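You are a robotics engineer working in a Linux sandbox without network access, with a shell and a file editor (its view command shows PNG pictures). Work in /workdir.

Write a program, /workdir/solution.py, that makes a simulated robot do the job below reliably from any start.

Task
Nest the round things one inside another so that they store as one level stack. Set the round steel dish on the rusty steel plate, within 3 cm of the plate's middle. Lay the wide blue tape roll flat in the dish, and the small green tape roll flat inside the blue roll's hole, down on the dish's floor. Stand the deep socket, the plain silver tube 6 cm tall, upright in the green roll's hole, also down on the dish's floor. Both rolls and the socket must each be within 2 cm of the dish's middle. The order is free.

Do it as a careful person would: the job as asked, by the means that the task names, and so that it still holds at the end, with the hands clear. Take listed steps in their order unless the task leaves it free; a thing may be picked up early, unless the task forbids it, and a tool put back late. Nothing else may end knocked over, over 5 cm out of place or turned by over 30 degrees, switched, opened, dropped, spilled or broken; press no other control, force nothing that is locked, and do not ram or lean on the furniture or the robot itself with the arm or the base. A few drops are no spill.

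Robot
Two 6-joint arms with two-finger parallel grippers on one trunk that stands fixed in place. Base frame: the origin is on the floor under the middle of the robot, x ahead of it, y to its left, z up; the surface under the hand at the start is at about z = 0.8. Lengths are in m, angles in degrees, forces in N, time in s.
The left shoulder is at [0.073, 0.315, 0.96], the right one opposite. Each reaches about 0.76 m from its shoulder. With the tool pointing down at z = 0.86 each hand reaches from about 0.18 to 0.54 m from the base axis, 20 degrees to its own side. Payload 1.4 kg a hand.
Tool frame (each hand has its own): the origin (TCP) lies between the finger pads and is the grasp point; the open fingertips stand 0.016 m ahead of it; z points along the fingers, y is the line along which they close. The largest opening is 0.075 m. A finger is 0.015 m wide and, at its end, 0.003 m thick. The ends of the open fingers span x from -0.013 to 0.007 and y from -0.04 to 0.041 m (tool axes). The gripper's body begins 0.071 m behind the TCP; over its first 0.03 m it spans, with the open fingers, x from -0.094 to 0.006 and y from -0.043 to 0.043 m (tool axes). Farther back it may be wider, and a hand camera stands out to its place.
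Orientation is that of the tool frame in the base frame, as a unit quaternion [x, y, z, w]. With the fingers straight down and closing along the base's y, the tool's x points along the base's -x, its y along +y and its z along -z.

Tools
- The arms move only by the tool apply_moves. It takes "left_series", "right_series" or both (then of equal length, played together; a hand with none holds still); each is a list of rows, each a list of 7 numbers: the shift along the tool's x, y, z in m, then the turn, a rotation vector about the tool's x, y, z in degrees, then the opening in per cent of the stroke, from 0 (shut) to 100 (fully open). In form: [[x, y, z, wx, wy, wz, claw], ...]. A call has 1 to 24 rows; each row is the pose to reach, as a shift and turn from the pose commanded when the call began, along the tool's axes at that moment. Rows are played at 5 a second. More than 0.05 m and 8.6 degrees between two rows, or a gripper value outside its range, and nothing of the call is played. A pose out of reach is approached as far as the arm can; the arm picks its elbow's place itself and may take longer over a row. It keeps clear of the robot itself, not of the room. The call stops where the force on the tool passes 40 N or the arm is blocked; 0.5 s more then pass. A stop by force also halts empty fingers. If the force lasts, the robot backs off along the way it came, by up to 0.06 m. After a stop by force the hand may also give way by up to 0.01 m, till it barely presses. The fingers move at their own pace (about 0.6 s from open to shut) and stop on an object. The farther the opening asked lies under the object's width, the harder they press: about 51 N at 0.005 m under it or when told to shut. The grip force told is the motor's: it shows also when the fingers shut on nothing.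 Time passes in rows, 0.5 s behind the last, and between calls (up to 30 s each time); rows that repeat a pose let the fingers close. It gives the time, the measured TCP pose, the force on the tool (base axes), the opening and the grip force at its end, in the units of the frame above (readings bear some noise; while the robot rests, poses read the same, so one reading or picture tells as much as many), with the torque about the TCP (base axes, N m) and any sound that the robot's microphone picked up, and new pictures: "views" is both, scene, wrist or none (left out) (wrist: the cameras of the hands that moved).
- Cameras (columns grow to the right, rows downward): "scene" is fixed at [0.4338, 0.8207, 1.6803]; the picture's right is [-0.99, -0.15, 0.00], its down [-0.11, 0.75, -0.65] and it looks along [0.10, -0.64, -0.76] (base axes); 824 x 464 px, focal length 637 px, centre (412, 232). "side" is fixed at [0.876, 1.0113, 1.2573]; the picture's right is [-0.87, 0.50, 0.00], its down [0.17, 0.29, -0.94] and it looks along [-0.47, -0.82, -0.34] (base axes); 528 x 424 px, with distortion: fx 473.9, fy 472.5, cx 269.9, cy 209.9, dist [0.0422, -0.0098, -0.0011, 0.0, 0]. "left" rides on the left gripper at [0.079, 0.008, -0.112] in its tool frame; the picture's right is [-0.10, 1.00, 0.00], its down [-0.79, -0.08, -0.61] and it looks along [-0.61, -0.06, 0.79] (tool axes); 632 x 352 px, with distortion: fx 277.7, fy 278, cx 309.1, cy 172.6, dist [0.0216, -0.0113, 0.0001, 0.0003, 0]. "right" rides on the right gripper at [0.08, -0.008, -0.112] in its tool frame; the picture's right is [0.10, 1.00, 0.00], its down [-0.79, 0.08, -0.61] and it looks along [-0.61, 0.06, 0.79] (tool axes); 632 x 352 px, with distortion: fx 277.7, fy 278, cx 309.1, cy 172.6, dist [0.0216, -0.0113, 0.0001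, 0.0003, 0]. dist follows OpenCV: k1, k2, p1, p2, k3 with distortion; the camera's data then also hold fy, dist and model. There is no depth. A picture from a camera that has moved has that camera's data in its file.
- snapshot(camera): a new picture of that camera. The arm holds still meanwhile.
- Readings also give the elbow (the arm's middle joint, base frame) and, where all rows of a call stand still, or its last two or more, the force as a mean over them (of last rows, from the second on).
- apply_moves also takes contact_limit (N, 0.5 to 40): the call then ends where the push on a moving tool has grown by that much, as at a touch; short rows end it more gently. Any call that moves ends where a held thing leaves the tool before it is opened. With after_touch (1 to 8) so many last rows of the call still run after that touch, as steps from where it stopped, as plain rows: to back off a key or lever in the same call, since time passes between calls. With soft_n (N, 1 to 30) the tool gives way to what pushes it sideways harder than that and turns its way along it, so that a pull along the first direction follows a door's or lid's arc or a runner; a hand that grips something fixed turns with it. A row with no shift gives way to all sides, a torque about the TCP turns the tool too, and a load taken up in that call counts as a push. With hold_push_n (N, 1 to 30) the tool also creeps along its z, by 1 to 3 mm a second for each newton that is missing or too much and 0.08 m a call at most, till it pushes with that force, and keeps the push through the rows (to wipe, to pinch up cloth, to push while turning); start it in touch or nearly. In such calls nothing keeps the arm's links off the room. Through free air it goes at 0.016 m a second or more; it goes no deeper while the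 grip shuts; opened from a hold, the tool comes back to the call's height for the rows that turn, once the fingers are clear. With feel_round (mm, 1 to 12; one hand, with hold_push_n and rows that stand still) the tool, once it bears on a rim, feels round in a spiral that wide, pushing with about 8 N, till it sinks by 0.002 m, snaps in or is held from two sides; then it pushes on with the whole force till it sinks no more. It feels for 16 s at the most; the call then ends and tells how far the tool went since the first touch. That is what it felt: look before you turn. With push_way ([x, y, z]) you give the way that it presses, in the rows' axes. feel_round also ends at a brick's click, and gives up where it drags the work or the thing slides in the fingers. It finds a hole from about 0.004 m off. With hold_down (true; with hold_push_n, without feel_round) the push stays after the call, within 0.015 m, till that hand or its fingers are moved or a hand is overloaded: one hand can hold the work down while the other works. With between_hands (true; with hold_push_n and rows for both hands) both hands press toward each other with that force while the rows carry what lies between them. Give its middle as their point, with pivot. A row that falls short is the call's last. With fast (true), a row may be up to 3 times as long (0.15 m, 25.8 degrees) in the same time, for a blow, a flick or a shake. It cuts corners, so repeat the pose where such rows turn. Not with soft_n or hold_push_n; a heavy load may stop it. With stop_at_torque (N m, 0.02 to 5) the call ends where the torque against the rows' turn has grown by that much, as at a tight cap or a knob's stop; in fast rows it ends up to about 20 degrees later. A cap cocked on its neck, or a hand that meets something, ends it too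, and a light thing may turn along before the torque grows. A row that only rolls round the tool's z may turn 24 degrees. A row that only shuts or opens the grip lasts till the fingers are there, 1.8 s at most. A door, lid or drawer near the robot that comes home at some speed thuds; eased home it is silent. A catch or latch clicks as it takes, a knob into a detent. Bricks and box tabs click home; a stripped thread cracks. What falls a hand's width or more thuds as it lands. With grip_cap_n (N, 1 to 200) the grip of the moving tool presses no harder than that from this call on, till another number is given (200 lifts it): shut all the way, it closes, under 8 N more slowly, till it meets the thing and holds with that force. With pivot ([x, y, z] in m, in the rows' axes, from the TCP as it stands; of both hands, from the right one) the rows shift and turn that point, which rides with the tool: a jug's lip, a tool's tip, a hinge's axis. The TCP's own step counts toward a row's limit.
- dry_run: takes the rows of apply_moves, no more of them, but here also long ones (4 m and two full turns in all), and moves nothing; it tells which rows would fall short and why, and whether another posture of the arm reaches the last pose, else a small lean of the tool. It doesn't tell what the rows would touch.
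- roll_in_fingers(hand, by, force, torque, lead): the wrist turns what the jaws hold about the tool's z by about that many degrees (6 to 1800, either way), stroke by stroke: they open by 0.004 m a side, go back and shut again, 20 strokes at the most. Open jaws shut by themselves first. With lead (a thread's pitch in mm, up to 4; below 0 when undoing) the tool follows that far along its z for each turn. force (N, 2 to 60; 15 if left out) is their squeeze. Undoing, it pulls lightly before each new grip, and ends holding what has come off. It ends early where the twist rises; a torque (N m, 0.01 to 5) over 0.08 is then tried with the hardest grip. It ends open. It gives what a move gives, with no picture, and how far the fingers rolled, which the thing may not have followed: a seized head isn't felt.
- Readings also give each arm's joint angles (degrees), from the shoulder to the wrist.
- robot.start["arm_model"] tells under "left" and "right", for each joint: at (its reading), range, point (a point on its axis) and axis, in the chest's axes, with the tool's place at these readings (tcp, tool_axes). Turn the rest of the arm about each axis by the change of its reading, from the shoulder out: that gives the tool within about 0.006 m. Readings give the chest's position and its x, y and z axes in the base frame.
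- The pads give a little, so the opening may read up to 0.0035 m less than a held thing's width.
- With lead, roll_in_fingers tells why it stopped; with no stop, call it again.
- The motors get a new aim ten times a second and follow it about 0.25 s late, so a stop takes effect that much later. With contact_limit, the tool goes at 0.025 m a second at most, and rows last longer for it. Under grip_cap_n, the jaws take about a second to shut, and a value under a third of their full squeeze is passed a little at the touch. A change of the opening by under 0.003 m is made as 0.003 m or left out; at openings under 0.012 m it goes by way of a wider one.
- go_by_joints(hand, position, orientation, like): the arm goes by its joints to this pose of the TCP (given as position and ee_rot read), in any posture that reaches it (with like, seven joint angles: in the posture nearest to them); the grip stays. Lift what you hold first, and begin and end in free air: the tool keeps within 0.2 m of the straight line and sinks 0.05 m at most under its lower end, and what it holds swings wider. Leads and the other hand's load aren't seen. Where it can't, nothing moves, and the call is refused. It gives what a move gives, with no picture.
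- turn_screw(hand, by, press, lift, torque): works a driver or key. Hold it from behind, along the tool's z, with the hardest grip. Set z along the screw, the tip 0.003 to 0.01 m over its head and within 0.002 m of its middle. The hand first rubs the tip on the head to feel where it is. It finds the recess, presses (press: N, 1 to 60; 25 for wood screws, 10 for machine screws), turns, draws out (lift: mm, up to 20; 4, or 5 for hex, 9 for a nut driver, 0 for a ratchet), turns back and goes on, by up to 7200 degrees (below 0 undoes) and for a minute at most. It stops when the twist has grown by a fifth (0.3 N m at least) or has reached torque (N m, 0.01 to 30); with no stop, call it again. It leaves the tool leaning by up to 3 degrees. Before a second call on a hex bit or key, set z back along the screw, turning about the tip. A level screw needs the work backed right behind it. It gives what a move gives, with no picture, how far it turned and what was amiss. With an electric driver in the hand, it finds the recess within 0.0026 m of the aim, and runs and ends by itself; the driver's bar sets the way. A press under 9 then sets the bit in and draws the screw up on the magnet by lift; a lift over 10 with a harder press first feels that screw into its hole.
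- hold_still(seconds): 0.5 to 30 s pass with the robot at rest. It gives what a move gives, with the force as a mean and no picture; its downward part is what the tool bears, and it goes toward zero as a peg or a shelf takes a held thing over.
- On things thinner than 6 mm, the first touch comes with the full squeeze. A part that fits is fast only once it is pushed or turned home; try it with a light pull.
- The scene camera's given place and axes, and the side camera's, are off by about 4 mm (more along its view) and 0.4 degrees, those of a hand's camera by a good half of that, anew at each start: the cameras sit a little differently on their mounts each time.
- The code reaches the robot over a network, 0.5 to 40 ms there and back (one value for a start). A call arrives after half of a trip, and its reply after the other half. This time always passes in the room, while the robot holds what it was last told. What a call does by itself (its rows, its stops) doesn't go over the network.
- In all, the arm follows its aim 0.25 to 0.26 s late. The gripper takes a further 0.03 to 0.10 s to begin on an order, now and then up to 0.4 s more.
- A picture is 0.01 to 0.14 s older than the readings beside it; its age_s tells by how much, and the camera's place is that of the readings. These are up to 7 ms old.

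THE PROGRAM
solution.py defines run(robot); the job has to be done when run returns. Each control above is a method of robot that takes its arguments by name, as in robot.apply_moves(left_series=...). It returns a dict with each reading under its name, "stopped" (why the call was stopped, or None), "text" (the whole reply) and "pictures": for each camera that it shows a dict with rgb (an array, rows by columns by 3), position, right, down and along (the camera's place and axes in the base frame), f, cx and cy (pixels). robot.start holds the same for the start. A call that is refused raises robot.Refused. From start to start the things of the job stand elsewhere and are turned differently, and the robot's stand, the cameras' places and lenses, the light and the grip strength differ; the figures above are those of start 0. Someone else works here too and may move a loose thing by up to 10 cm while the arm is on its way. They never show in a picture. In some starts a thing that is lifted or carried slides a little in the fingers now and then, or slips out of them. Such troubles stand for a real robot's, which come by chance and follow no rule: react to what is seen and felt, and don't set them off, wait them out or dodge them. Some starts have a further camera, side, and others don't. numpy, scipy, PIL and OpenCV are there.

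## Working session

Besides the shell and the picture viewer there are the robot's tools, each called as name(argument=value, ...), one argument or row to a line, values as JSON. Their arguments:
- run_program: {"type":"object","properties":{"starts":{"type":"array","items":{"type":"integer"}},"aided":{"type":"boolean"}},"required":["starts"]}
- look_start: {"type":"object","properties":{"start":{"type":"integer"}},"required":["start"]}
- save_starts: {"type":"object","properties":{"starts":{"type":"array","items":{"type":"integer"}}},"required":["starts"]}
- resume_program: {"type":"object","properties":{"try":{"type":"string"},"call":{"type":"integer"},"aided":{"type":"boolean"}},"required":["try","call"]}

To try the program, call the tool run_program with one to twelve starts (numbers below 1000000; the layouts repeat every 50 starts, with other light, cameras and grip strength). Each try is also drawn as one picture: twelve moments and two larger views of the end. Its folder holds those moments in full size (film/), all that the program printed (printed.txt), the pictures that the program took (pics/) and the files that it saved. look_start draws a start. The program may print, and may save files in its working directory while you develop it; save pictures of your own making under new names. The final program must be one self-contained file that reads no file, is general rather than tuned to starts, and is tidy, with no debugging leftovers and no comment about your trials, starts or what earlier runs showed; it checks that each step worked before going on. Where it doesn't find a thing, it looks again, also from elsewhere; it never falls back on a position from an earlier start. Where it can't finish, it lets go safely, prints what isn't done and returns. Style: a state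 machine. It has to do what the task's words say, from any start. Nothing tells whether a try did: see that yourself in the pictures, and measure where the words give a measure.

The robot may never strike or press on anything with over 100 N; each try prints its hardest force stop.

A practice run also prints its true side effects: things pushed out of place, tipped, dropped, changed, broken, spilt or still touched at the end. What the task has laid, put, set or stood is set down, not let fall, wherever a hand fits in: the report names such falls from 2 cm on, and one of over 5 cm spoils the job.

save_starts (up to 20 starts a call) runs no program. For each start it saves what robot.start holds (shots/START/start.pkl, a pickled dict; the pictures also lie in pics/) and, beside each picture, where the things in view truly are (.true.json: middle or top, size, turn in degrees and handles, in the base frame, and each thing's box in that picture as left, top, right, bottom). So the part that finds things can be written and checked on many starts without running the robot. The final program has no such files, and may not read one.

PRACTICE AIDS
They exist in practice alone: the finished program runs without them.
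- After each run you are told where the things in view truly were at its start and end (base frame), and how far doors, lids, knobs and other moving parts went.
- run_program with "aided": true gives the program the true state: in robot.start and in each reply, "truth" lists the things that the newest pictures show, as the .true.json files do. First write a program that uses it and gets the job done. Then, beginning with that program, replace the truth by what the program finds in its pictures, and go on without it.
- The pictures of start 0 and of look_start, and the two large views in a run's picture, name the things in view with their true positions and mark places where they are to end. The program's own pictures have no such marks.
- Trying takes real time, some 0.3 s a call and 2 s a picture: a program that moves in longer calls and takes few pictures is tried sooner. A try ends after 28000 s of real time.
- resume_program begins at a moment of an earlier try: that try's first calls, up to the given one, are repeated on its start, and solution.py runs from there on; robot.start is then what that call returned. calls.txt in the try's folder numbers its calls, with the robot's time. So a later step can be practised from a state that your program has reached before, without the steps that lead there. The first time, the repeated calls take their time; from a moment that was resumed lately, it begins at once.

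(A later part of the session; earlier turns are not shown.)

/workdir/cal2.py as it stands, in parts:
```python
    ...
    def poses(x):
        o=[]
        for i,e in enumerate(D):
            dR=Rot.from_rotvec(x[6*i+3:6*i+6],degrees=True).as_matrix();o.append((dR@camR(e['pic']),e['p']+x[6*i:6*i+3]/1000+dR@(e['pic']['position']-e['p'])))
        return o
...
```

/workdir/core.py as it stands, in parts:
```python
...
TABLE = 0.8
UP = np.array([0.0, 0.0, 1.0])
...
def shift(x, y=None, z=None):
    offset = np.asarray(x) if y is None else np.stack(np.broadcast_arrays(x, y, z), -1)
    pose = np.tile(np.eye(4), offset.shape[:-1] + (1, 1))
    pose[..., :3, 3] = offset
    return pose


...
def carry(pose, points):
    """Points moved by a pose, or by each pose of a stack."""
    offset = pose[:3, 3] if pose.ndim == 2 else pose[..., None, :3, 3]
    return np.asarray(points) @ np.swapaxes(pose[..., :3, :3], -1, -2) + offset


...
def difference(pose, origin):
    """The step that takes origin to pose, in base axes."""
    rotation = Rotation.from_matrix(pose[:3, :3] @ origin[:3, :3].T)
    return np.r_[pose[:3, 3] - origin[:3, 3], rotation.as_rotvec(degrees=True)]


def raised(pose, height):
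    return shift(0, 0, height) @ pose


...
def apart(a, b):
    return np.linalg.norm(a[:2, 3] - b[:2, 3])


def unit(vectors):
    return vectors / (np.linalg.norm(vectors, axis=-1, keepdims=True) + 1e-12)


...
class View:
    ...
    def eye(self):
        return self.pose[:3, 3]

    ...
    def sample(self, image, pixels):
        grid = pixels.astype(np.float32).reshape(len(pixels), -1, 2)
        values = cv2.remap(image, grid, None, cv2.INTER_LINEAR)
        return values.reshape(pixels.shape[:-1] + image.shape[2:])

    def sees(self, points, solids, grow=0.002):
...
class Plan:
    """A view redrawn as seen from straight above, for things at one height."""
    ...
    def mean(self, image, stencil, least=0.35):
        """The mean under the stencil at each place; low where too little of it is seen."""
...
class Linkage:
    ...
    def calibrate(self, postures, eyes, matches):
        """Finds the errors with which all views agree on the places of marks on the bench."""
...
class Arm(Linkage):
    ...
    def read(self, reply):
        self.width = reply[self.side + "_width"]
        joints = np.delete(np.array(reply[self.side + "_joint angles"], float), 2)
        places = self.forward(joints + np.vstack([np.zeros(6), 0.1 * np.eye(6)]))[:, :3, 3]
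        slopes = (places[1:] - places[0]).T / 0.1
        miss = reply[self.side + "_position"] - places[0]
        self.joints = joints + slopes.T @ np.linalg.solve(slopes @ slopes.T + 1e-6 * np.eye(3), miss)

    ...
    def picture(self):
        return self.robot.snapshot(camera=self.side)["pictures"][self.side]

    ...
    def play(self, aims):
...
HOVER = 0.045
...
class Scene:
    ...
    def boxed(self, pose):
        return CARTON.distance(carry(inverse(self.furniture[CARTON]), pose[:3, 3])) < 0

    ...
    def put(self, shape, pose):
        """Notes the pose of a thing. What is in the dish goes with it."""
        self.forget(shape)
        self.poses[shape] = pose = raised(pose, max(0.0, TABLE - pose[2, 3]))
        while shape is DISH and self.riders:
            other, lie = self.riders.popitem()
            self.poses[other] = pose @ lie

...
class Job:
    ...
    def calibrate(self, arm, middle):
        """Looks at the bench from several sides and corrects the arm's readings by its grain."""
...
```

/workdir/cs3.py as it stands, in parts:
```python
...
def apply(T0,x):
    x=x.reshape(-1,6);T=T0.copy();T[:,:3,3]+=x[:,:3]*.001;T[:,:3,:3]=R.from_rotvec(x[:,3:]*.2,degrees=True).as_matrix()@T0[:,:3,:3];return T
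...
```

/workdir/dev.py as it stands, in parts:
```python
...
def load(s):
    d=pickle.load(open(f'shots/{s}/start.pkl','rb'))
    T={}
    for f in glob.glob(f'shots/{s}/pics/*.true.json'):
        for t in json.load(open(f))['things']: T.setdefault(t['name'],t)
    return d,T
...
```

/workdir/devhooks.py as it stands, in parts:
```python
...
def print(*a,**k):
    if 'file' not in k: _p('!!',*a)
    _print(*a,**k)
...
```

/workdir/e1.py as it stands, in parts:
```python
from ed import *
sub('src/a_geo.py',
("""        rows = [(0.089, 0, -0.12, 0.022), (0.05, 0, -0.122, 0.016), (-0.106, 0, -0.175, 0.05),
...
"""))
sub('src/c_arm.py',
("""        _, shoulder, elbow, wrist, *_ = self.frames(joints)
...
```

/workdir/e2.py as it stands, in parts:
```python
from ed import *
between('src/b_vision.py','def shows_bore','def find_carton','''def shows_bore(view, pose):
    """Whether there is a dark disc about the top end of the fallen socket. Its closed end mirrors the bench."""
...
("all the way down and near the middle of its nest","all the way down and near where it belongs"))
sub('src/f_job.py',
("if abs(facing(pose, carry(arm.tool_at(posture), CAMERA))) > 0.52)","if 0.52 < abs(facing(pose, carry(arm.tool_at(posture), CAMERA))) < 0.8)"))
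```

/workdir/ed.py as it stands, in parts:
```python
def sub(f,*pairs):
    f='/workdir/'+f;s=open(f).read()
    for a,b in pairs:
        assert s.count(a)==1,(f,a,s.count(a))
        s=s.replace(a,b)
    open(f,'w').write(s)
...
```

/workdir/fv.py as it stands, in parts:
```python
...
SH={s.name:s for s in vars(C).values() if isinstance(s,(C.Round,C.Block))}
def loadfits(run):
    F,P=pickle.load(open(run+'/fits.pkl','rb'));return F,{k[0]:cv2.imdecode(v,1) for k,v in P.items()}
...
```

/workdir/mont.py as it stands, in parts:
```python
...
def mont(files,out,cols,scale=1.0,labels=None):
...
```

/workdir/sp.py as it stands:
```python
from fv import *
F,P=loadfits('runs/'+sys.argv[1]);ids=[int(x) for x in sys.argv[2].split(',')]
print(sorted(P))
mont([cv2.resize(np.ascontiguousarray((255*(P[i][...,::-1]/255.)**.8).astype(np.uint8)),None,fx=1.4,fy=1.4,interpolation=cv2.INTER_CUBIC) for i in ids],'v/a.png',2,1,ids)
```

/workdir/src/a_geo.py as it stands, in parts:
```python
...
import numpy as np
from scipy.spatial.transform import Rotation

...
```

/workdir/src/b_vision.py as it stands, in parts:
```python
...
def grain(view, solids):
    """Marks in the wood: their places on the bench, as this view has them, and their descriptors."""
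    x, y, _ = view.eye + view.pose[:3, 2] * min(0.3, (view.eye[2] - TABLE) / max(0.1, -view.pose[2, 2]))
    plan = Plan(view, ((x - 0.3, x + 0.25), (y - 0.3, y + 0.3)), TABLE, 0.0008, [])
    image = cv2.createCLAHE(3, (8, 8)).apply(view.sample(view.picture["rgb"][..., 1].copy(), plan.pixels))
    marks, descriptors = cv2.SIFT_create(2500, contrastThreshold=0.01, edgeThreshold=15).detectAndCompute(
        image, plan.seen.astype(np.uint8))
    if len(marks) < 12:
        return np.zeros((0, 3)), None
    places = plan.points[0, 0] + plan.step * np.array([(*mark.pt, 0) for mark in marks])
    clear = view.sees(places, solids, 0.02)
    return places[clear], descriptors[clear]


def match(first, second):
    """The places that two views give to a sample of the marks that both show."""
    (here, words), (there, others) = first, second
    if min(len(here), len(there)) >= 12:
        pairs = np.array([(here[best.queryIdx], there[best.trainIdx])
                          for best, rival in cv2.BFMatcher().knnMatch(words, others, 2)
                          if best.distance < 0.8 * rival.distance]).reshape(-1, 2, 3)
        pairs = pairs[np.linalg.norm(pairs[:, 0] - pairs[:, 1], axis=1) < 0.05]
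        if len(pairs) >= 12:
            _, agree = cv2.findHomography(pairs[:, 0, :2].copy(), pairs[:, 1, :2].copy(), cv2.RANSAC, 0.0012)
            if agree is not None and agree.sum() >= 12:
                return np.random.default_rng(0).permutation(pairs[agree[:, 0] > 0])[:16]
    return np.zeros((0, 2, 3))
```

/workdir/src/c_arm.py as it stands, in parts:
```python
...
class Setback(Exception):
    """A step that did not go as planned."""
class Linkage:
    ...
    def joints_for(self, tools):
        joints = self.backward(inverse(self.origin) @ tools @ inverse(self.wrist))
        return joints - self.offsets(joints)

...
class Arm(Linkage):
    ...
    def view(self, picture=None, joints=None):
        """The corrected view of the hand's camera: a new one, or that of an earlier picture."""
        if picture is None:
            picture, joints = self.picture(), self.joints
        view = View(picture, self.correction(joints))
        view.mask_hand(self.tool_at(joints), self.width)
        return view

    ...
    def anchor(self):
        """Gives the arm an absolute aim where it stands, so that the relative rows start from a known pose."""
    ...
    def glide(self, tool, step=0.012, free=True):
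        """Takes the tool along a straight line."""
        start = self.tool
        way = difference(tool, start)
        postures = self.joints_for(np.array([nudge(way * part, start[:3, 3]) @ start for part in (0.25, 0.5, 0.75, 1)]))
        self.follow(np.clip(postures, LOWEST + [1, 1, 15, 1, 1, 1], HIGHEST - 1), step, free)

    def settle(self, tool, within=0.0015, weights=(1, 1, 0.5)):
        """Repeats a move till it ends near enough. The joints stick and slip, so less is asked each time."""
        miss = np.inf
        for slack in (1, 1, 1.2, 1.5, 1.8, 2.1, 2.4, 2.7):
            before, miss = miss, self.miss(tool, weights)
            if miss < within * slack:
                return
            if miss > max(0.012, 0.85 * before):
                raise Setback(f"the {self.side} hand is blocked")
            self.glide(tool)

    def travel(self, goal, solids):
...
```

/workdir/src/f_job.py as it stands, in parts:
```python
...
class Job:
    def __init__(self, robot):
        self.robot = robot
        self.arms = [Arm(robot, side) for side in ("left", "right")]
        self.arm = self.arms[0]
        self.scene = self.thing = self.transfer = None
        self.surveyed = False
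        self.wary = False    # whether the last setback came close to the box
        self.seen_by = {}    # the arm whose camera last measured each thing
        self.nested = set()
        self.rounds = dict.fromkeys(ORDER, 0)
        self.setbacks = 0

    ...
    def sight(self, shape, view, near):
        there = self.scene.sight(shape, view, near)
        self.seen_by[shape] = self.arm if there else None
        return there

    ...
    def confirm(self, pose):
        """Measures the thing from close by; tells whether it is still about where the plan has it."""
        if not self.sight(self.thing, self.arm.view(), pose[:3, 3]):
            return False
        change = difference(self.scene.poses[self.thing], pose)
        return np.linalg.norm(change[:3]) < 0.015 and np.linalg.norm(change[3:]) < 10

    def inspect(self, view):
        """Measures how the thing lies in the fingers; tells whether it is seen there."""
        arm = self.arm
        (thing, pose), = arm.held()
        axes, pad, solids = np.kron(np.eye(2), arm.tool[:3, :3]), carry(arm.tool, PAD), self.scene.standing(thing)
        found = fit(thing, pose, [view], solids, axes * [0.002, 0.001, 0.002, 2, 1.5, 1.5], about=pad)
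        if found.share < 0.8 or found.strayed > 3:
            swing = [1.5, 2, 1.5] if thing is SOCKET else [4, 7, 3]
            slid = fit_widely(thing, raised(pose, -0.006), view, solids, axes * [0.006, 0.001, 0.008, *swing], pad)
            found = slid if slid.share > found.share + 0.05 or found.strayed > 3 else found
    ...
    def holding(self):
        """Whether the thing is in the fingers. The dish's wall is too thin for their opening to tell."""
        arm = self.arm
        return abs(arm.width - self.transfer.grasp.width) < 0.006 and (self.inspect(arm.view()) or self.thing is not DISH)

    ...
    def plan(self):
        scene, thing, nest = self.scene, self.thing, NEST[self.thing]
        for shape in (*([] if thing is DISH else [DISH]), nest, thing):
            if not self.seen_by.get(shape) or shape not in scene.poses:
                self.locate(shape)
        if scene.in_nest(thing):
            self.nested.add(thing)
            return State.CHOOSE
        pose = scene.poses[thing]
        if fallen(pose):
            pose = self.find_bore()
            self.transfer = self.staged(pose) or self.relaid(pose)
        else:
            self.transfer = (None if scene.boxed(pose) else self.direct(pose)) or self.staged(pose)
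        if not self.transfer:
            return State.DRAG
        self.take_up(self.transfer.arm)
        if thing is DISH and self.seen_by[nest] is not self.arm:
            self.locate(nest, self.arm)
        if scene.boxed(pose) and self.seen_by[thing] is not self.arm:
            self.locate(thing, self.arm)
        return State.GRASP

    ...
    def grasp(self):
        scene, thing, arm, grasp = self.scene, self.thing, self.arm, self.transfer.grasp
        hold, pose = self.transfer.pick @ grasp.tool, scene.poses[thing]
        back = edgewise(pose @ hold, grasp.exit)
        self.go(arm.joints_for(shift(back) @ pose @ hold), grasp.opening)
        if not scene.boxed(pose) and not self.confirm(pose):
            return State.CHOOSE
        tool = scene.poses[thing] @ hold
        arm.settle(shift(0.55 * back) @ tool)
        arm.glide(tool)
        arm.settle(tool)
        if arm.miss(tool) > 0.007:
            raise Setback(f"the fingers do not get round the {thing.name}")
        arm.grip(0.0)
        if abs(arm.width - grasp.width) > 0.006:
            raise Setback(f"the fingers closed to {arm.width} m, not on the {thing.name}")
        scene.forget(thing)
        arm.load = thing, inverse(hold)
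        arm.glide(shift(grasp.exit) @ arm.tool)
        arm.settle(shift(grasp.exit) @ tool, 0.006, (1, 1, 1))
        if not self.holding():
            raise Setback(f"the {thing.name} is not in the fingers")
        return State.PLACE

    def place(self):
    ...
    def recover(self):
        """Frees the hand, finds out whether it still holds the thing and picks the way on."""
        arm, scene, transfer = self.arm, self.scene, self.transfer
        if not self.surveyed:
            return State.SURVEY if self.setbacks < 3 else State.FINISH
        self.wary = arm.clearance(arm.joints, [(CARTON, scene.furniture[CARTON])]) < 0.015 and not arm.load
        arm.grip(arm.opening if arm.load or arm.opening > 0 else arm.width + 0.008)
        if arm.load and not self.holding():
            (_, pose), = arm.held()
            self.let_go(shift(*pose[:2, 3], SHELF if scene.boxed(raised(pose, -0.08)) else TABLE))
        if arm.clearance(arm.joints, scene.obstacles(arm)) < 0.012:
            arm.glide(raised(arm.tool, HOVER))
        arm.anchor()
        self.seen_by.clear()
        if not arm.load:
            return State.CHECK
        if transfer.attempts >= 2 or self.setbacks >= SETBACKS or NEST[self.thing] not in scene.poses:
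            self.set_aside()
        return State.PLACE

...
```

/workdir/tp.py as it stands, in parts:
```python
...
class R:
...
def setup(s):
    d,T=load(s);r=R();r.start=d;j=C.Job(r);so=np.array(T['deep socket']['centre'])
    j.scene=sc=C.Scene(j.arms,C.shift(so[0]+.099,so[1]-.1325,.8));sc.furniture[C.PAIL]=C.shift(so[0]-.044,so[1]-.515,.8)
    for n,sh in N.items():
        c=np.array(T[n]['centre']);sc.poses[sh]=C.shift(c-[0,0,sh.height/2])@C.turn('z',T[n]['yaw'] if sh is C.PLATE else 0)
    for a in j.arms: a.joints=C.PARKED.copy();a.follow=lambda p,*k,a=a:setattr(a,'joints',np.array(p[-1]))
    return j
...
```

```bash
cd /workdir && cp -r src src_ctx8 && cat > /tmp/e.py <<'EOF'
from ed import *
sub('src/c_arm.py',('''        miss = np.inf
        for slack in (1, 1, 1.2, 1.5, 1.8, 2.1, 2.4, 2.7):
            before, miss = miss, self.miss(tool, weights)
            if miss < within * slack:
                return
            if miss > max(0.012, 0.85 * before):
                raise Setback(f"the {self.side} hand is blocked")
            self.glide(tool)
''','''        best, stalls = np.inf, 0
        for slack in (1, 1, 1.2, 1.5, 1.8, 2.1, 2.4, 2.7):
            miss = self.miss(tool, weights)
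            if miss < within * slack:
                return
            best, stalls = min(best, miss), stalls + (miss > max(0.015, 0.85 * best))
            if stalls == 2:
                raise Setback(f"the {self.side} hand is blocked")
            self.glide(tool)

    def rise(self, height):
        """Lifts the tool, and draws it in as far as the elbow needs to stay bent."""
        inward = unit((self.base - self.tool[:3, 3]) * [1, 1, 0])
        tools = shift(height * UP + np.linspace(0, 0.04, 9)[:, None] * inward) @ self.tool
        tool = tools[np.minimum(self.joints_for(tools)[:, 2], 35).argmax()]
        self.glide(tool)
        self.settle(tool, 0.01, (1, 1, 1))
'''))
sub('src/f_job.py',('''        """Measures the thing from close by; tells whether it is still about where the plan has it."""
        if not self.sight(self.thing, self.arm.view(), pose[:3, 3]):
            return False
        change = difference(self.scene.poses[self.thing], pose)
        return np.linalg.norm(change[:3]) < 0.015 and np.linalg.norm(change[3:]) < 10
''','''        """Measures the thing from close by; tells whether it is still about where the plan has it.

        This look may be too slanted to tell, so it is overruled once the thing is found in the same place again.
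        """
        doubted, self.doubted = self.doubted, None
        if self.sight(self.thing, self.arm.view(), pose[:3, 3]):
            change = difference(self.scene.poses[self.thing], pose)
            if np.linalg.norm(change[:3]) < 0.015 and np.linalg.norm(change[3:]) < 10:
                return True
        if doubted is not None and apart(doubted, pose) < 0.012:
            self.scene.put(self.thing, pose)
        else:
            self.doubted = pose
        return self.doubted is None
'''),
('''        self.seen_by = {}    # the arm whose camera last measured each thing
''','''        self.doubted = None  # the pose that the last close look did not bear out
        self.seen_by = {}    # the arm whose camera last measured each thing
'''),
('''        if scene.boxed(pose) and self.seen_by[thing] is not self.arm:
''','''        if (scene.boxed(pose) or self.doubted is not None) and self.seen_by[thing] is not self.arm:
'''),
('''        arm.settle(shift(grasp.exit) @ tool, 0.006, (1, 1, 1))
        if not self.holding():
''','''        arm.settle(shift(grasp.exit) @ tool, 0.006, (1, 1, 1))
        if scene.boxed(pose):
            arm.rise(0.025)
        if not self.holding():
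'''),
('''            arm.glide(raised(arm.tool, HOVER))
        arm.anchor()
''','''            arm.rise(HOVER)
        arm.anchor()
'''),
('''        arm.glide(raised(arm.tool, HOVER))

    def finish''','''        arm.rise(HOVER)

    def finish'''))
EOF
python3 /tmp/e.py 2>&1 || PYTHONPATH=. python3 /tmp/e.py; ./build.sh devhooks.py; ./br.sh 025_start156 0 70 '==|!!|cal |furn|travel|fit'
```

```text
[0] !! NOSIDE
[0] == SURVEY 
[6] fit blue [5] at [333. -144.1 799.8] sl0.1 s1.00 v1.00 E [3. 16.9 0.3] 0
[6] fit green [5] at [751.2 285.1 799.8] sl0.1 s0.98 v1.00 E [1.2 17.1 0.3] 0
[6] fit dish [5] at [185.7 219.4 800. ] sl0.1 s0.37 v1.00 E [-174.3 -192.6 -0. ] 0
[6] fit dish [5] at [372.4 344.4 800. ] sl0.1 s0.39 v0.98 E [12.4 -67.6 -0. ] 0
[6] fit plate [5] at [373.2 68.8 799.7] sl0.5 s1.00 v1.00 E [2.3 15.7 -0.3] 0
[6] fit plate [5] at [373.2 68.8 799.7] sl0.5 s1.00 v1.00 E [2.3 15.7 -0.3] 0
[8] travel right [395.7 -112.2 911.2] tilt 0 dq [-0.1 0.1 -0.2 0.1 0.1 0.2]
[10] travel right [389.1 -90.7 872.5] tilt 35 dq [-0.1 -0.2 0.1 0. 0.4 -0.2]
[12] travel right [372.3 -105.2 877.4] tilt 30 dq [-0.2 0.1 0.3 -0.4 -0.2 -0.2]
[14] travel right [371.5 -66.6 911.1] tilt 0 dq [0.1 -0.1 0. 0.1 0.2 0.1]
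[16] travel right [407.4 -48.6 912.2] tilt 0 dq [0. 0. -0.4 0.3 -0.2 0.1]
[18] travel right [388.8 -20.6 897.3] tilt 15 dq [-0.1 0.1 0. 0. 0.1 -0.1]
[19] !! survey: the right hand sees too little of the bench
[19] == RECOVER 
[19] == SURVEY 
[23] travel right [260.1 -415. 977.1] tilt 19 dq [-0.1 0.4 0. 0.1 -0.2 0.1]
[25] fit blue [24] at [333. -144.1 799.8] sl0.0 s1.00 v1.00 E [3. 16.9 0.3] 0
[25] fit green [24] at [751.2 285.1 799.8] sl0.1 s0.99 v1.00 E [1.2 17.1 0.3] 0
[25] fit dish [24] at [185.9 219.5 800. ] sl0.0 s0.37 v1.00 E [-174.1 -192.5 -0. ] 0
[25] fit dish [24] at [372.7 344.7 800. ] sl0.0 s0.36 v0.98 E [12.7 -67.4 -0. ] 0
[25] fit plate [24] at [373.2 68.7 799.7] sl0.5 s1.00 v1.00 E [2.2 15.7 -0.3] 0
[25] fit plate [24] at [373.2 68.7 799.7] sl0.5 s1.00 v1.00 E [2.2 15.7 -0.3] 0
[27] travel right [395.6 -111.9 910.8] tilt 0 dq [0. 0.2 -0.3 0.1 0.2 0.1]
[29] travel right [389.5 -89. 872.1] tilt 35 dq [0. 0. -0.1 -0.1 0.1 -0.4]
[31] travel right [372.4 -104.6 878.1] tilt 30 dq [-0.1 0.2 -0. -0.2 -0.3 -0.2]
[33] travel right [372.6 -66.6 911.4] tilt 0 dq [-0.1 -0. -0.2 0.1 0. 0.2]
[35] travel right [407.7 -49.3 911.7] tilt 0 dq [-0.1 -0.3 0.3 -0.2 -0.2 0.4]
[37] travel right [389. -20.1 897.6] tilt 15 dq [-0. 0.2 -0.1 0.1 0.1 -0.1]
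[38] cal right views 6 bias [-0. 0. 0.1 2.1 -1.9 -0.6] mount [0.7 1.5 -0. ] edge 285
[40] travel right [264.2 -409.6 974.8] tilt 18 dq [0.2 0.2 0.1 0. -0.2 0. ]
[41] travel left [381.9 335. 902.6] tilt 10 dq [-0.2 0.1 0.1 0.1 -0.1 0.1]
[43] travel left [412.4 283.4 909.6] tilt 0 dq [0.1 0.4 -0.3 0.1 0. 0.1]
[45] travel left [390.6 315.6 879.6] tilt 30 dq [0. -0.1 -0. 0.1 0.2 0.3]
[47] travel left [374.6 237.5 872.6] tilt 35 dq [-0.1 -0.3 -0. 0.5 -0.3 -0.3]
[49] travel left [376. 169.5 877.6] tilt 30 dq [0. 0.1 0.3 -0.5 -0.2 -0.4]
[51] travel left [405.4 185.6 909.7] tilt 0 dq [0.1 -0.1 0.4 -0.6 0.2 0.3]
[53] travel left [403.3 170.1 910.5] tilt 0 dq [0.2 0.3 -0.3 0.2 -0.1 0.5]
[55] travel left [383. 93.2 897.4] tilt 15 dq [-0.1 0.2 -0.1 0.2 -0.4 -0.2]
[56] cal left views 8 bias [0. -0.2 0.2 0.8 -0.4 -1.7] mount [1.7 -0.2 0. ] edge 285
[56] fit dish [28] at [213.6 -145.1 799.8] sl0.2 s0.18 v0.36 E [-146.5 -557.1 -0.2] 0
[56] fit dish [28] at [182.9 -136.2 800.1] sl0.0 s0.31 v0.30 E [-177.1 -548.2 0.1] 0
[56] fit dish [28] at [384.4 -72.9 811.3] sl0.2 s0.24 v0.74 E [24.5 -484.8 11.3] 0
[56] fit dish [28] at [199.4 -108. 812. ] sl0.0 s0.23 v0.41 E [-160.6 -520. 12. ] 0
[56] fit dish [30] at [353.8 415.9 800.1] sl0.6 s0.97 v0.59 E [-6.4 3.8 0.1] 0
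[56] fit dish [30] at [353.8 416. 800.2] sl0.6 s0.97 v0.59 E [-6.4 4. 0.2] 0
[56] fit dish [30] at [353.5 -53. 812.6] sl0.2 s0.13 v0.78 E [-6.5 -465. 12.6] 0
[56] furniture {'cardboard box': array([768., 54.]), 'plank': array([763., 904.]), 'red pail': array([624., -336.])}
[56] == CHOOSE 
[56] == PLAN dish
[57] travel left [323.1 105.7 933.9] tilt 10 dq [0.1 -0.1 0.3 0.1 0.1 0.1]
[58] fit plate [58] at [379.4 51.6 799. ] sl0.4 s0.55 v1.00 E [8.4 -1.5 -1. ] 0
[58] fit plate [58] at [370.7 47.9 801.1] sl1.1 s0.95 v0.98 E [-0.2 -5.3 1.1] 0
[58] fit plate [58] at [370.7 47.8 801.1] sl1.1 s0.95 v0.98 E [-0.2 -5.3 1.1] 0
[59] travel left [300.3 395.2 960.4] tilt 10 dq [-0. -0.2 -0.1 0. 0.2 0.1]
[60] fit dish [60] at [359. 413.4 800.5] sl0.8 s0.93 v0.95 E [-1.2 1.2 0.5] 0
[60] == GRASP dish
[61] travel left [295.1 468.8 878.1] tilt 19 dq [-0. 0.2 0.2 -0.1 0.1 -0.2]
[62] fit dish [62] at [358. 413.1 800.1] sl0.4 s0.92 v0.69 E [-1.9 1. 0.1] 0
[67] == PLACE dish
[69] travel left [372.1 123.3 892.9] tilt 19 dq [-0.2 0.3 0.5 0.3 0.7 -0.4]
```

```bash
cd /workdir && python3 sp.py 025_start156 9,11,13,15,17,19; cat tp.py | head -60
```

```text
[5, 6, 9, 11, 13, 15, 17, 19, 24, 25, 28, 30, 32, 34, 36, 38, 42, 44, 46, 48, 50, 52, 54, 56, 58, 60, 62, 67, 71, 74, 77, 79, 81, 85, 90, 93, 95, 105, 107, 118, 121, 123, 127, 132, 136, 138, 143, 145, 147, 152, 157, 162, 170, 173, 175, 178, 184, 187, 189, 195, 198, 200, 205, 210]
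"""offline planning from the truth"""
from dev import *
import core as C,time,sys
np.set_printoptions(precision=0,suppress=True,linewidth=190)
N={'steel plate':C.PLATE,'steel parts dish':C.DISH,'masking tape':C.BLUE,'insulating tape':C.GREEN,'deep socket':C.SOCKET}
class R:
    class Refused(Exception): pass
def setup(s):
    d,T=load(s);r=R();r.start=d;j=C.Job(r);so=np.array(T['deep socket']['centre'])
    j.scene=sc=C.Scene(j.arms,C.shift(so[0]+.099,so[1]-.1325,.8));sc.furniture[C.PAIL]=C.shift(so[0]-.044,so[1]-.515,.8)
    for n,sh in N.items():
        c=np.array(T[n]['centre']);sc.poses[sh]=C.shift(c-[0,0,sh.height/2])@C.turn('z',T[n]['yaw'] if sh is C.PLATE else 0)
    for a in j.arms: a.joints=C.PARKED.copy();a.follow=lambda p,*k,a=a:setattr(a,'joints',np.array(p[-1]))
    return j
def tilt(T): return round(float(np.degrees(np.arccos(np.clip(-T[2,2],-1,1)))))
def job(s,j=None):
    j=j or setup(s);sc=j.scene;o=[]
    for th in C.ORDER:
        j.thing=th
        for k in range(4):
            pose=sc.poses[th];t=(None if sc.boxed(pose) else j.direct(pose)) or j.staged(pose)
            try:
                if not t:
                    def pull(arm,hook,way): o.append('drag%d/%d'%(np.linalg.norm(way)*100,tilt(hook)));j.take_up(arm);j.go(arm.joints_for(C.raised(C.shift(pose[:3,3])@hook,.03)),0.);sc.put(th,C.shift(way)@pose);arm.joints=arm.joints_for(C.shift(way+pose[:3,3]+[0,0,.035])@hook)
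                    j.pull=pull;j.drag();continue
                j.take_up(t.arm);a=t.arm;j.transfer=t
                if not list(C.itertools.islice(sc.lookouts(a,C.carry(pose,th.height*C.UP),th.reach),1)): o.append('NOLOOK')
                hold=t.pick@t.grasp.tool;j.go(a.joints_for(C.shift(t.grasp.exit)@pose@hold),t.grasp.opening);sc.forget(th);a.load=th,C.inverse(hold);a.opening=0
                g=j.goal();c,put=j.landing(a,g,j.as_held());j.go(a.joints_for(C.raised(g,C.HOVER)@put@hold));a.load=None;a.opening=t.grasp.release;sc.put(th,g)
                o.append('%s%d:%.0f'%(a.side[0].upper(),tilt(t.grasp.tool),t.cost)+('>%d,%d'%((g[0,3]-sc.edge)*100,g[1,3]*100) if t.spot is not None else ''))
                if t.spot is None: break
            except C.Setback as e: o.append('FAIL(%s)'%e);j.arm.load=None;sc.put(th,sc.seat(th));break
        o.append('|')
    return o
if __name__=='__main__':
    for s in (map(int,sys.argv[1:]) if sys.argv[1:] else range(40)):
        t=time.time();print(s,*job(s),'%.0fs'%(time.time()-t),flush=True)
```

View /workdir/v/a.png

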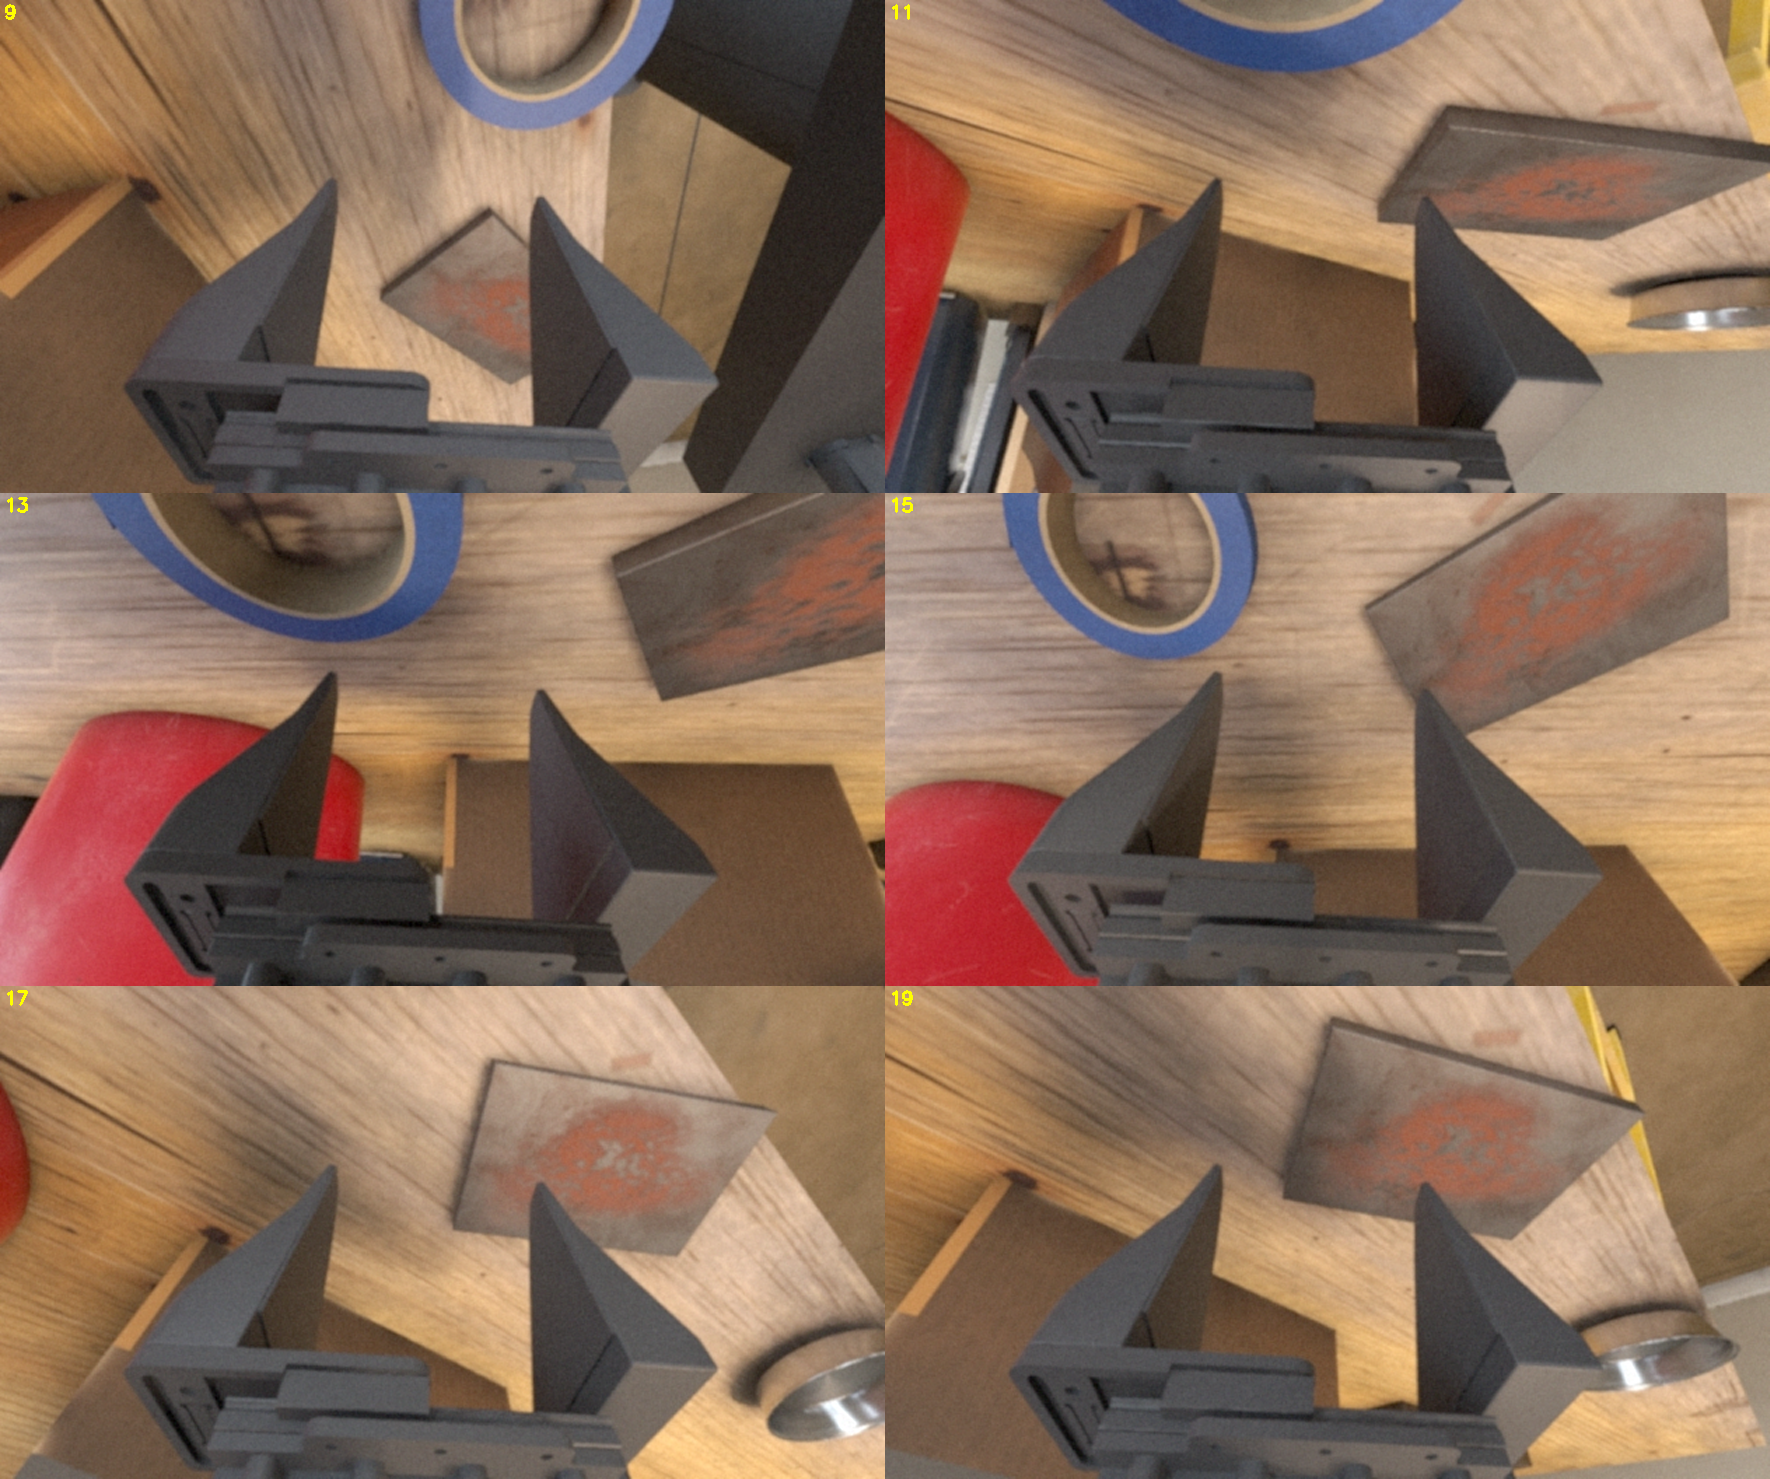

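```bash
cd /workdir && cat > gm.py <<'EOF'
"""compare grain matchers on logged calibrations"""
import sys
from tp import *
from fv import loadfits,SH
import cv2
from core import *
np.set_printoptions(precision=1)
g0,m0=C.grain,C.match
def mk_grain(upright=True,blur=0,step=.0008,ct=.01,et=15,n=2500,grow=.02):
    def grain(view, solids):
        x, y, _ = view.eye + view.pose[:3, 2] * min(0.3, (view.eye[2] - TABLE) / max(0.1, -view.pose[2, 2]))
        plan = Plan(view, ((x - 0.3, x + 0.25), (y - 0.3, y + 0.3)), TABLE, step, [])
        src=view.picture["rgb"][..., 1].copy() if not blur else cv2.GaussianBlur(view.picture["rgb"].mean(-1),(0,0),blur).astype(np.uint8)
        image = cv2.createCLAHE(3, (8, 8)).apply(view.sample(src, plan.pixels))
        sift=cv2.SIFT_create(n, contrastThreshold=ct, edgeThreshold=et)
        marks=sift.detect(image, plan.seen.astype(np.uint8))
        if upright:
            marks=list({m.pt:m for m in marks}.values())
            for m in marks: m.angle=0
        marks, descriptors = sift.compute(image,marks)
        if len(marks) < 12:
            return np.zeros((0, 3)), None
        places = plan.points[0, 0] + plan.step * np.array([(*mark.pt, 0) for mark in marks])
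        clear = view.sees(places, solids, grow)
        return places[clear], descriptors[clear]
    return grain
def mk_match(ratio=.8,near=True,least=12,thr=.0012,keep=16):
    def match(first, second):
        (here, words), (there, others) = first, second
        if min(len(here), len(there)) >= 12:
            mask=(np.linalg.norm(here[:,None]-there,axis=-1)<.05).astype(np.uint8) if near else None
            pairs = np.array([(here[f[0].queryIdx], there[f[0].trainIdx]) for f in cv2.BFMatcher().knnMatch(words, others, 2,mask)
                              if len(f)==2 and f[0].distance < ratio * f[1].distance]).reshape(-1, 2, 3)
            pairs = pairs[np.linalg.norm(pairs[:, 0] - pairs[:, 1], axis=1) < 0.05]
            if len(pairs) >= least:
                _, agree = cv2.findHomography(pairs[:, 0, :2].copy(), pairs[:, 1, :2].copy(), cv2.RANSAC, thr)
                if agree is not None and agree.sum() >= least:
                    return np.random.default_rng(0).permutation(pairs[agree[:, 0] > 0])[:keep]
        return np.zeros((0, 2, 3))
    return match
V={'old':(g0,m0),'up':(mk_grain(),m0),'upnear':(mk_grain(),mk_match()),'upnearblur':(mk_grain(blur=.5),mk_match()),'r85':(mk_grain(blur=.5),mk_match(.87))}
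exec(open('gm_v.py').read())
def one(run,names):
    s=int(run.split('start')[1]);_,CAL=pickle.load(open(run+'/play.pkl','rb'));F,P=loadfits(run)
    last=int([x for x in open(run+'/log.txt') if 'furniture' in x][0][1:].split()[0])
    first=int([x for x in open(run+'/log.txt') if '== SURVEY' in x][-1][1:].split()[0])
    byid={c[1]:c for c in CAL};out={}
    for name in names:
        C.grain,mm=V[name];j=setup(s%50);ids=set();cnt=[]
        def match(a,b): r=mm(a,b);cnt[-1].append(len(r));return r
        C.match=match
        for arm in j.arms[::-1]:
            cal=[c for c in CAL if c[0]==arm.side and first+7<c[1]<=last and not (c[1] in ids or ids.add(c[1]))];cnt.append([])
            def visit(postures,count):
                for c in cal:
                    arm.joints,arm.width=c[2],c[3];yield arm.view(dict(c[4],rgb=P[c[1]]),c[2])
            j.visit=visit;j.take_up=lambda a:None
            try: j.calibrate(arm,0)
            except C.Setback: pass
        E=[];seen=set()
        for f in F:
            i=f['views'][0]['id']
            if f['kind']!='fit' or f['share']<.88 or f['shown']<.5 or not f['truth'] or i not in byid or i<=last or (i,f['name']) in seen: continue
            seen.add((i,f['name']));c=byid[i];sh=SH[f['name']]
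            if np.linalg.norm(carry(f['pose'],[0,0,sh.height/2])-f['truth']['centre'])>.015: continue
            arm=j.arms[c[0]=='right'];arm.width=c[3];v=arm.view(dict(c[4],rgb=P[i]),c[2]);old=f['views'][0]['pose']
            p=carry(f['pose'],[0,0,sh.height*.8]);ray=v.pose[:3,:3]@old[:3,:3].T@(p-old[:3,3]);q=v.eye+ray*(p[2]-v.eye[2])/ray[2]
            E.append((c[0]=='right',*(q-f['truth']['centre'])[:2]*1000))
        E=np.array(E)
        out[name]=[(sum(np.array(c)>0),len(c),np.sqrt((E[E[:,0]==k,1:]**2).sum(1).mean()) if (E[:,0]==k).any() else np.nan) for k,c in zip((1,0),cnt)]
    return out
if __name__=='__main__':
    names=sys.argv[2].split(',');R={}
    for run in sorted(r for g in sys.argv[1].split(',') for r in glob.glob('runs/'+g+'*')):
        R[run]=o=one(run,names);print(run[5:],*('| %s '%n+' '.join('%2d/%2d %.1f'%e for e in o[n]) for n in names),flush=True)
    for n in names:
        a=np.array([R[r][n] for r in R]);print(n,'pairs',a[...,0].mean(0),'min',a[...,0].min(0),'rms',np.sqrt(np.nanmean(a[...,2]**2,0)).round(2).tolist())
EOF
echo > gm_v.py; nproc; time timeout 550 python3 gm.py 025_start156,025_start16 old,up,upnear,upnearblur,r85 2>&1 | tail -20
```

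```text
2
025_start156 | old  4/15 3.3 24/28 3.6 | up  5/15 3.9 28/28 3.7 | upnear 13/15 3.5 28/28 3.5 | upnearblur 13/15 4.1 28/28 3.7 | r85 14/15 4.2 28/28 3.7
025_start162 | old 24/28 4.2 21/28 2.0 | up 26/28 4.4 26/28 1.9 | upnear 26/28 4.3 27/28 2.1 | upnearblur 26/28 4.5 27/28 1.8 | r85 26/28 4.3 27/28 1.9
025_start164 | old 24/28 1.2 25/28 3.0 | up 26/28 1.2 26/28 2.8 | upnear 28/28 1.4 26/28 2.9 | upnearblur 28/28 1.4 26/28 2.9 | r85 28/28 1.2 27/28 2.9
025_start165 | old 27/28 1.1 22/28 4.2 | up 27/28 1.3 23/28 4.1 | upnear 28/28 1.2 24/28 4.0 | upnearblur 28/28 1.1 23/28 4.3 | r85 28/28 1.1 23/28 4.2
025_start167 | old 22/28 2.8 24/28 2.4 | up 24/28 3.0 25/28 2.4 | upnear 27/28 3.6 25/28 2.3 | upnearblur 24/28 3.1 25/28 2.4 | r85 25/28 2.9 25/28 2.5
025_start169 | old 15/15 1.7 25/28 2.3 | up 15/15 1.7 27/28 2.3 | upnear 15/15 1.7 28/28 2.2 | upnearblur 15/15 1.9 27/28 2.3 | r85 15/15 1.9 27/28 2.3
old pairs [19.3 23.5] min [ 4. 21.] rms [2.64, 3.02]
up pairs [20.5 25.8] min [ 5. 23.] rms [2.85, 2.96]
upnear pairs [22.8 26.3] min [13. 24.] rms [2.89, 2.9]
upnearblur pairs [22.3 26. ] min [13. 23.] rms [3.01, 3.01]
r85 pairs [22.7 26.2] min [14. 23.] rms [2.92, 3.03]
real	3m19.539s
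user	3m53.587s
sys	0m19.036s
```

```bash
cd /workdir && cat > /tmp/e.py <<'EOF'
from ed import *
sub('src/b_vision.py',('''    marks, descriptors = cv2.SIFT_create(2500, contrastThreshold=0.01, edgeThreshold=15).detectAndCompute(
        image, plan.seen.astype(np.uint8))
    if len(marks) < 12:
''','''    sift = cv2.SIFT_create(2500, contrastThreshold=0.01, edgeThreshold=15)
    marks = list({mark.pt: mark for mark in sift.detect(image, plan.seen.astype(np.uint8))}.values())
    for mark in marks:
        mark.angle = 0    # all plans lie the same way round
    marks, descriptors = sift.compute(image, marks)
    if len(marks) < 12:
'''),('''        pairs = np.array([(here[best.queryIdx], there[best.trainIdx])
                          for best, rival in cv2.BFMatcher().knnMatch(words, others, 2)
                          if best.distance < 0.8 * rival.distance]).reshape(-1, 2, 3)
        pairs = pairs[np.linalg.norm(pairs[:, 0] - pairs[:, 1], axis=1) < 0.05]
''','''        near = (cdist(here, there) < 0.05).astype(np.uint8)
        ranks = [rank for rank in cv2.BFMatcher().knnMatch(words, others, 2, near) if len(rank) == 2]
        pairs = np.array([(here[best.queryIdx], there[best.trainIdx])
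                          for best, rival in ranks if best.distance < 0.8 * rival.distance])
'''))
sub('src/a_geo.py',('from scipy.spatial.transform','from scipy.spatial.distance import cdist\nfrom scipy.spatial.transform'))
EOF
PYTHONPATH=. python3 /tmp/e.py; ./build.sh devhooks.py; python3 - <<'EOF'
from dev import *
ims=[]
for s in (6,17,13,24):
    d,T=load(s);print(s,T['deep socket']['centre'],[k for k in T if 'vi' in k]);ims.append(d['pictures']['scene']['rgb'][...,::-1].copy())
mont(ims,'v/a.png',2,1,[6,17,13,24])
EOF
cat cf.py | head -30
```

```text
6 [0.668, 0.165, 0.994] []
17 [0.768, 0.065, 0.994] []
13 [0.668, 0.065, 0.994] []
24 [0.768, 0.065, 0.994] []
from fv import *
import core as C,time
np.set_printoptions(precision=1,suppress=True)
D=pickle.load(open('close.pkl','rb'));rng=np.random.default_rng(0)
for s,d in D.items():
    F,P=loadfits(d['run']);V=[mkview(v,P) for v in d['views']];sol=[(SH[n],p) for n,p in d['poses'].items() if n!='socket'];o=[]
    for k in range(3):
        g=C.shift(*(d['guess'] if k==0 else d['true'][:2,3]+rng.choice([-.02,.02],2)),.8)@C.turn('z',[0,3,-3][k]);t=time.time()
        f=C.fit(C.CARTON,g,V,sol,C.SLIDING,(20,16,12,8,5,3))
        o.append('%s s%.2f'%(C.difference(f.pose,d['true'])[[0,1,5]]*[1000,1000,1],f.share))
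    print(s,*o,'%.1fs'%(time.time()-t))
```

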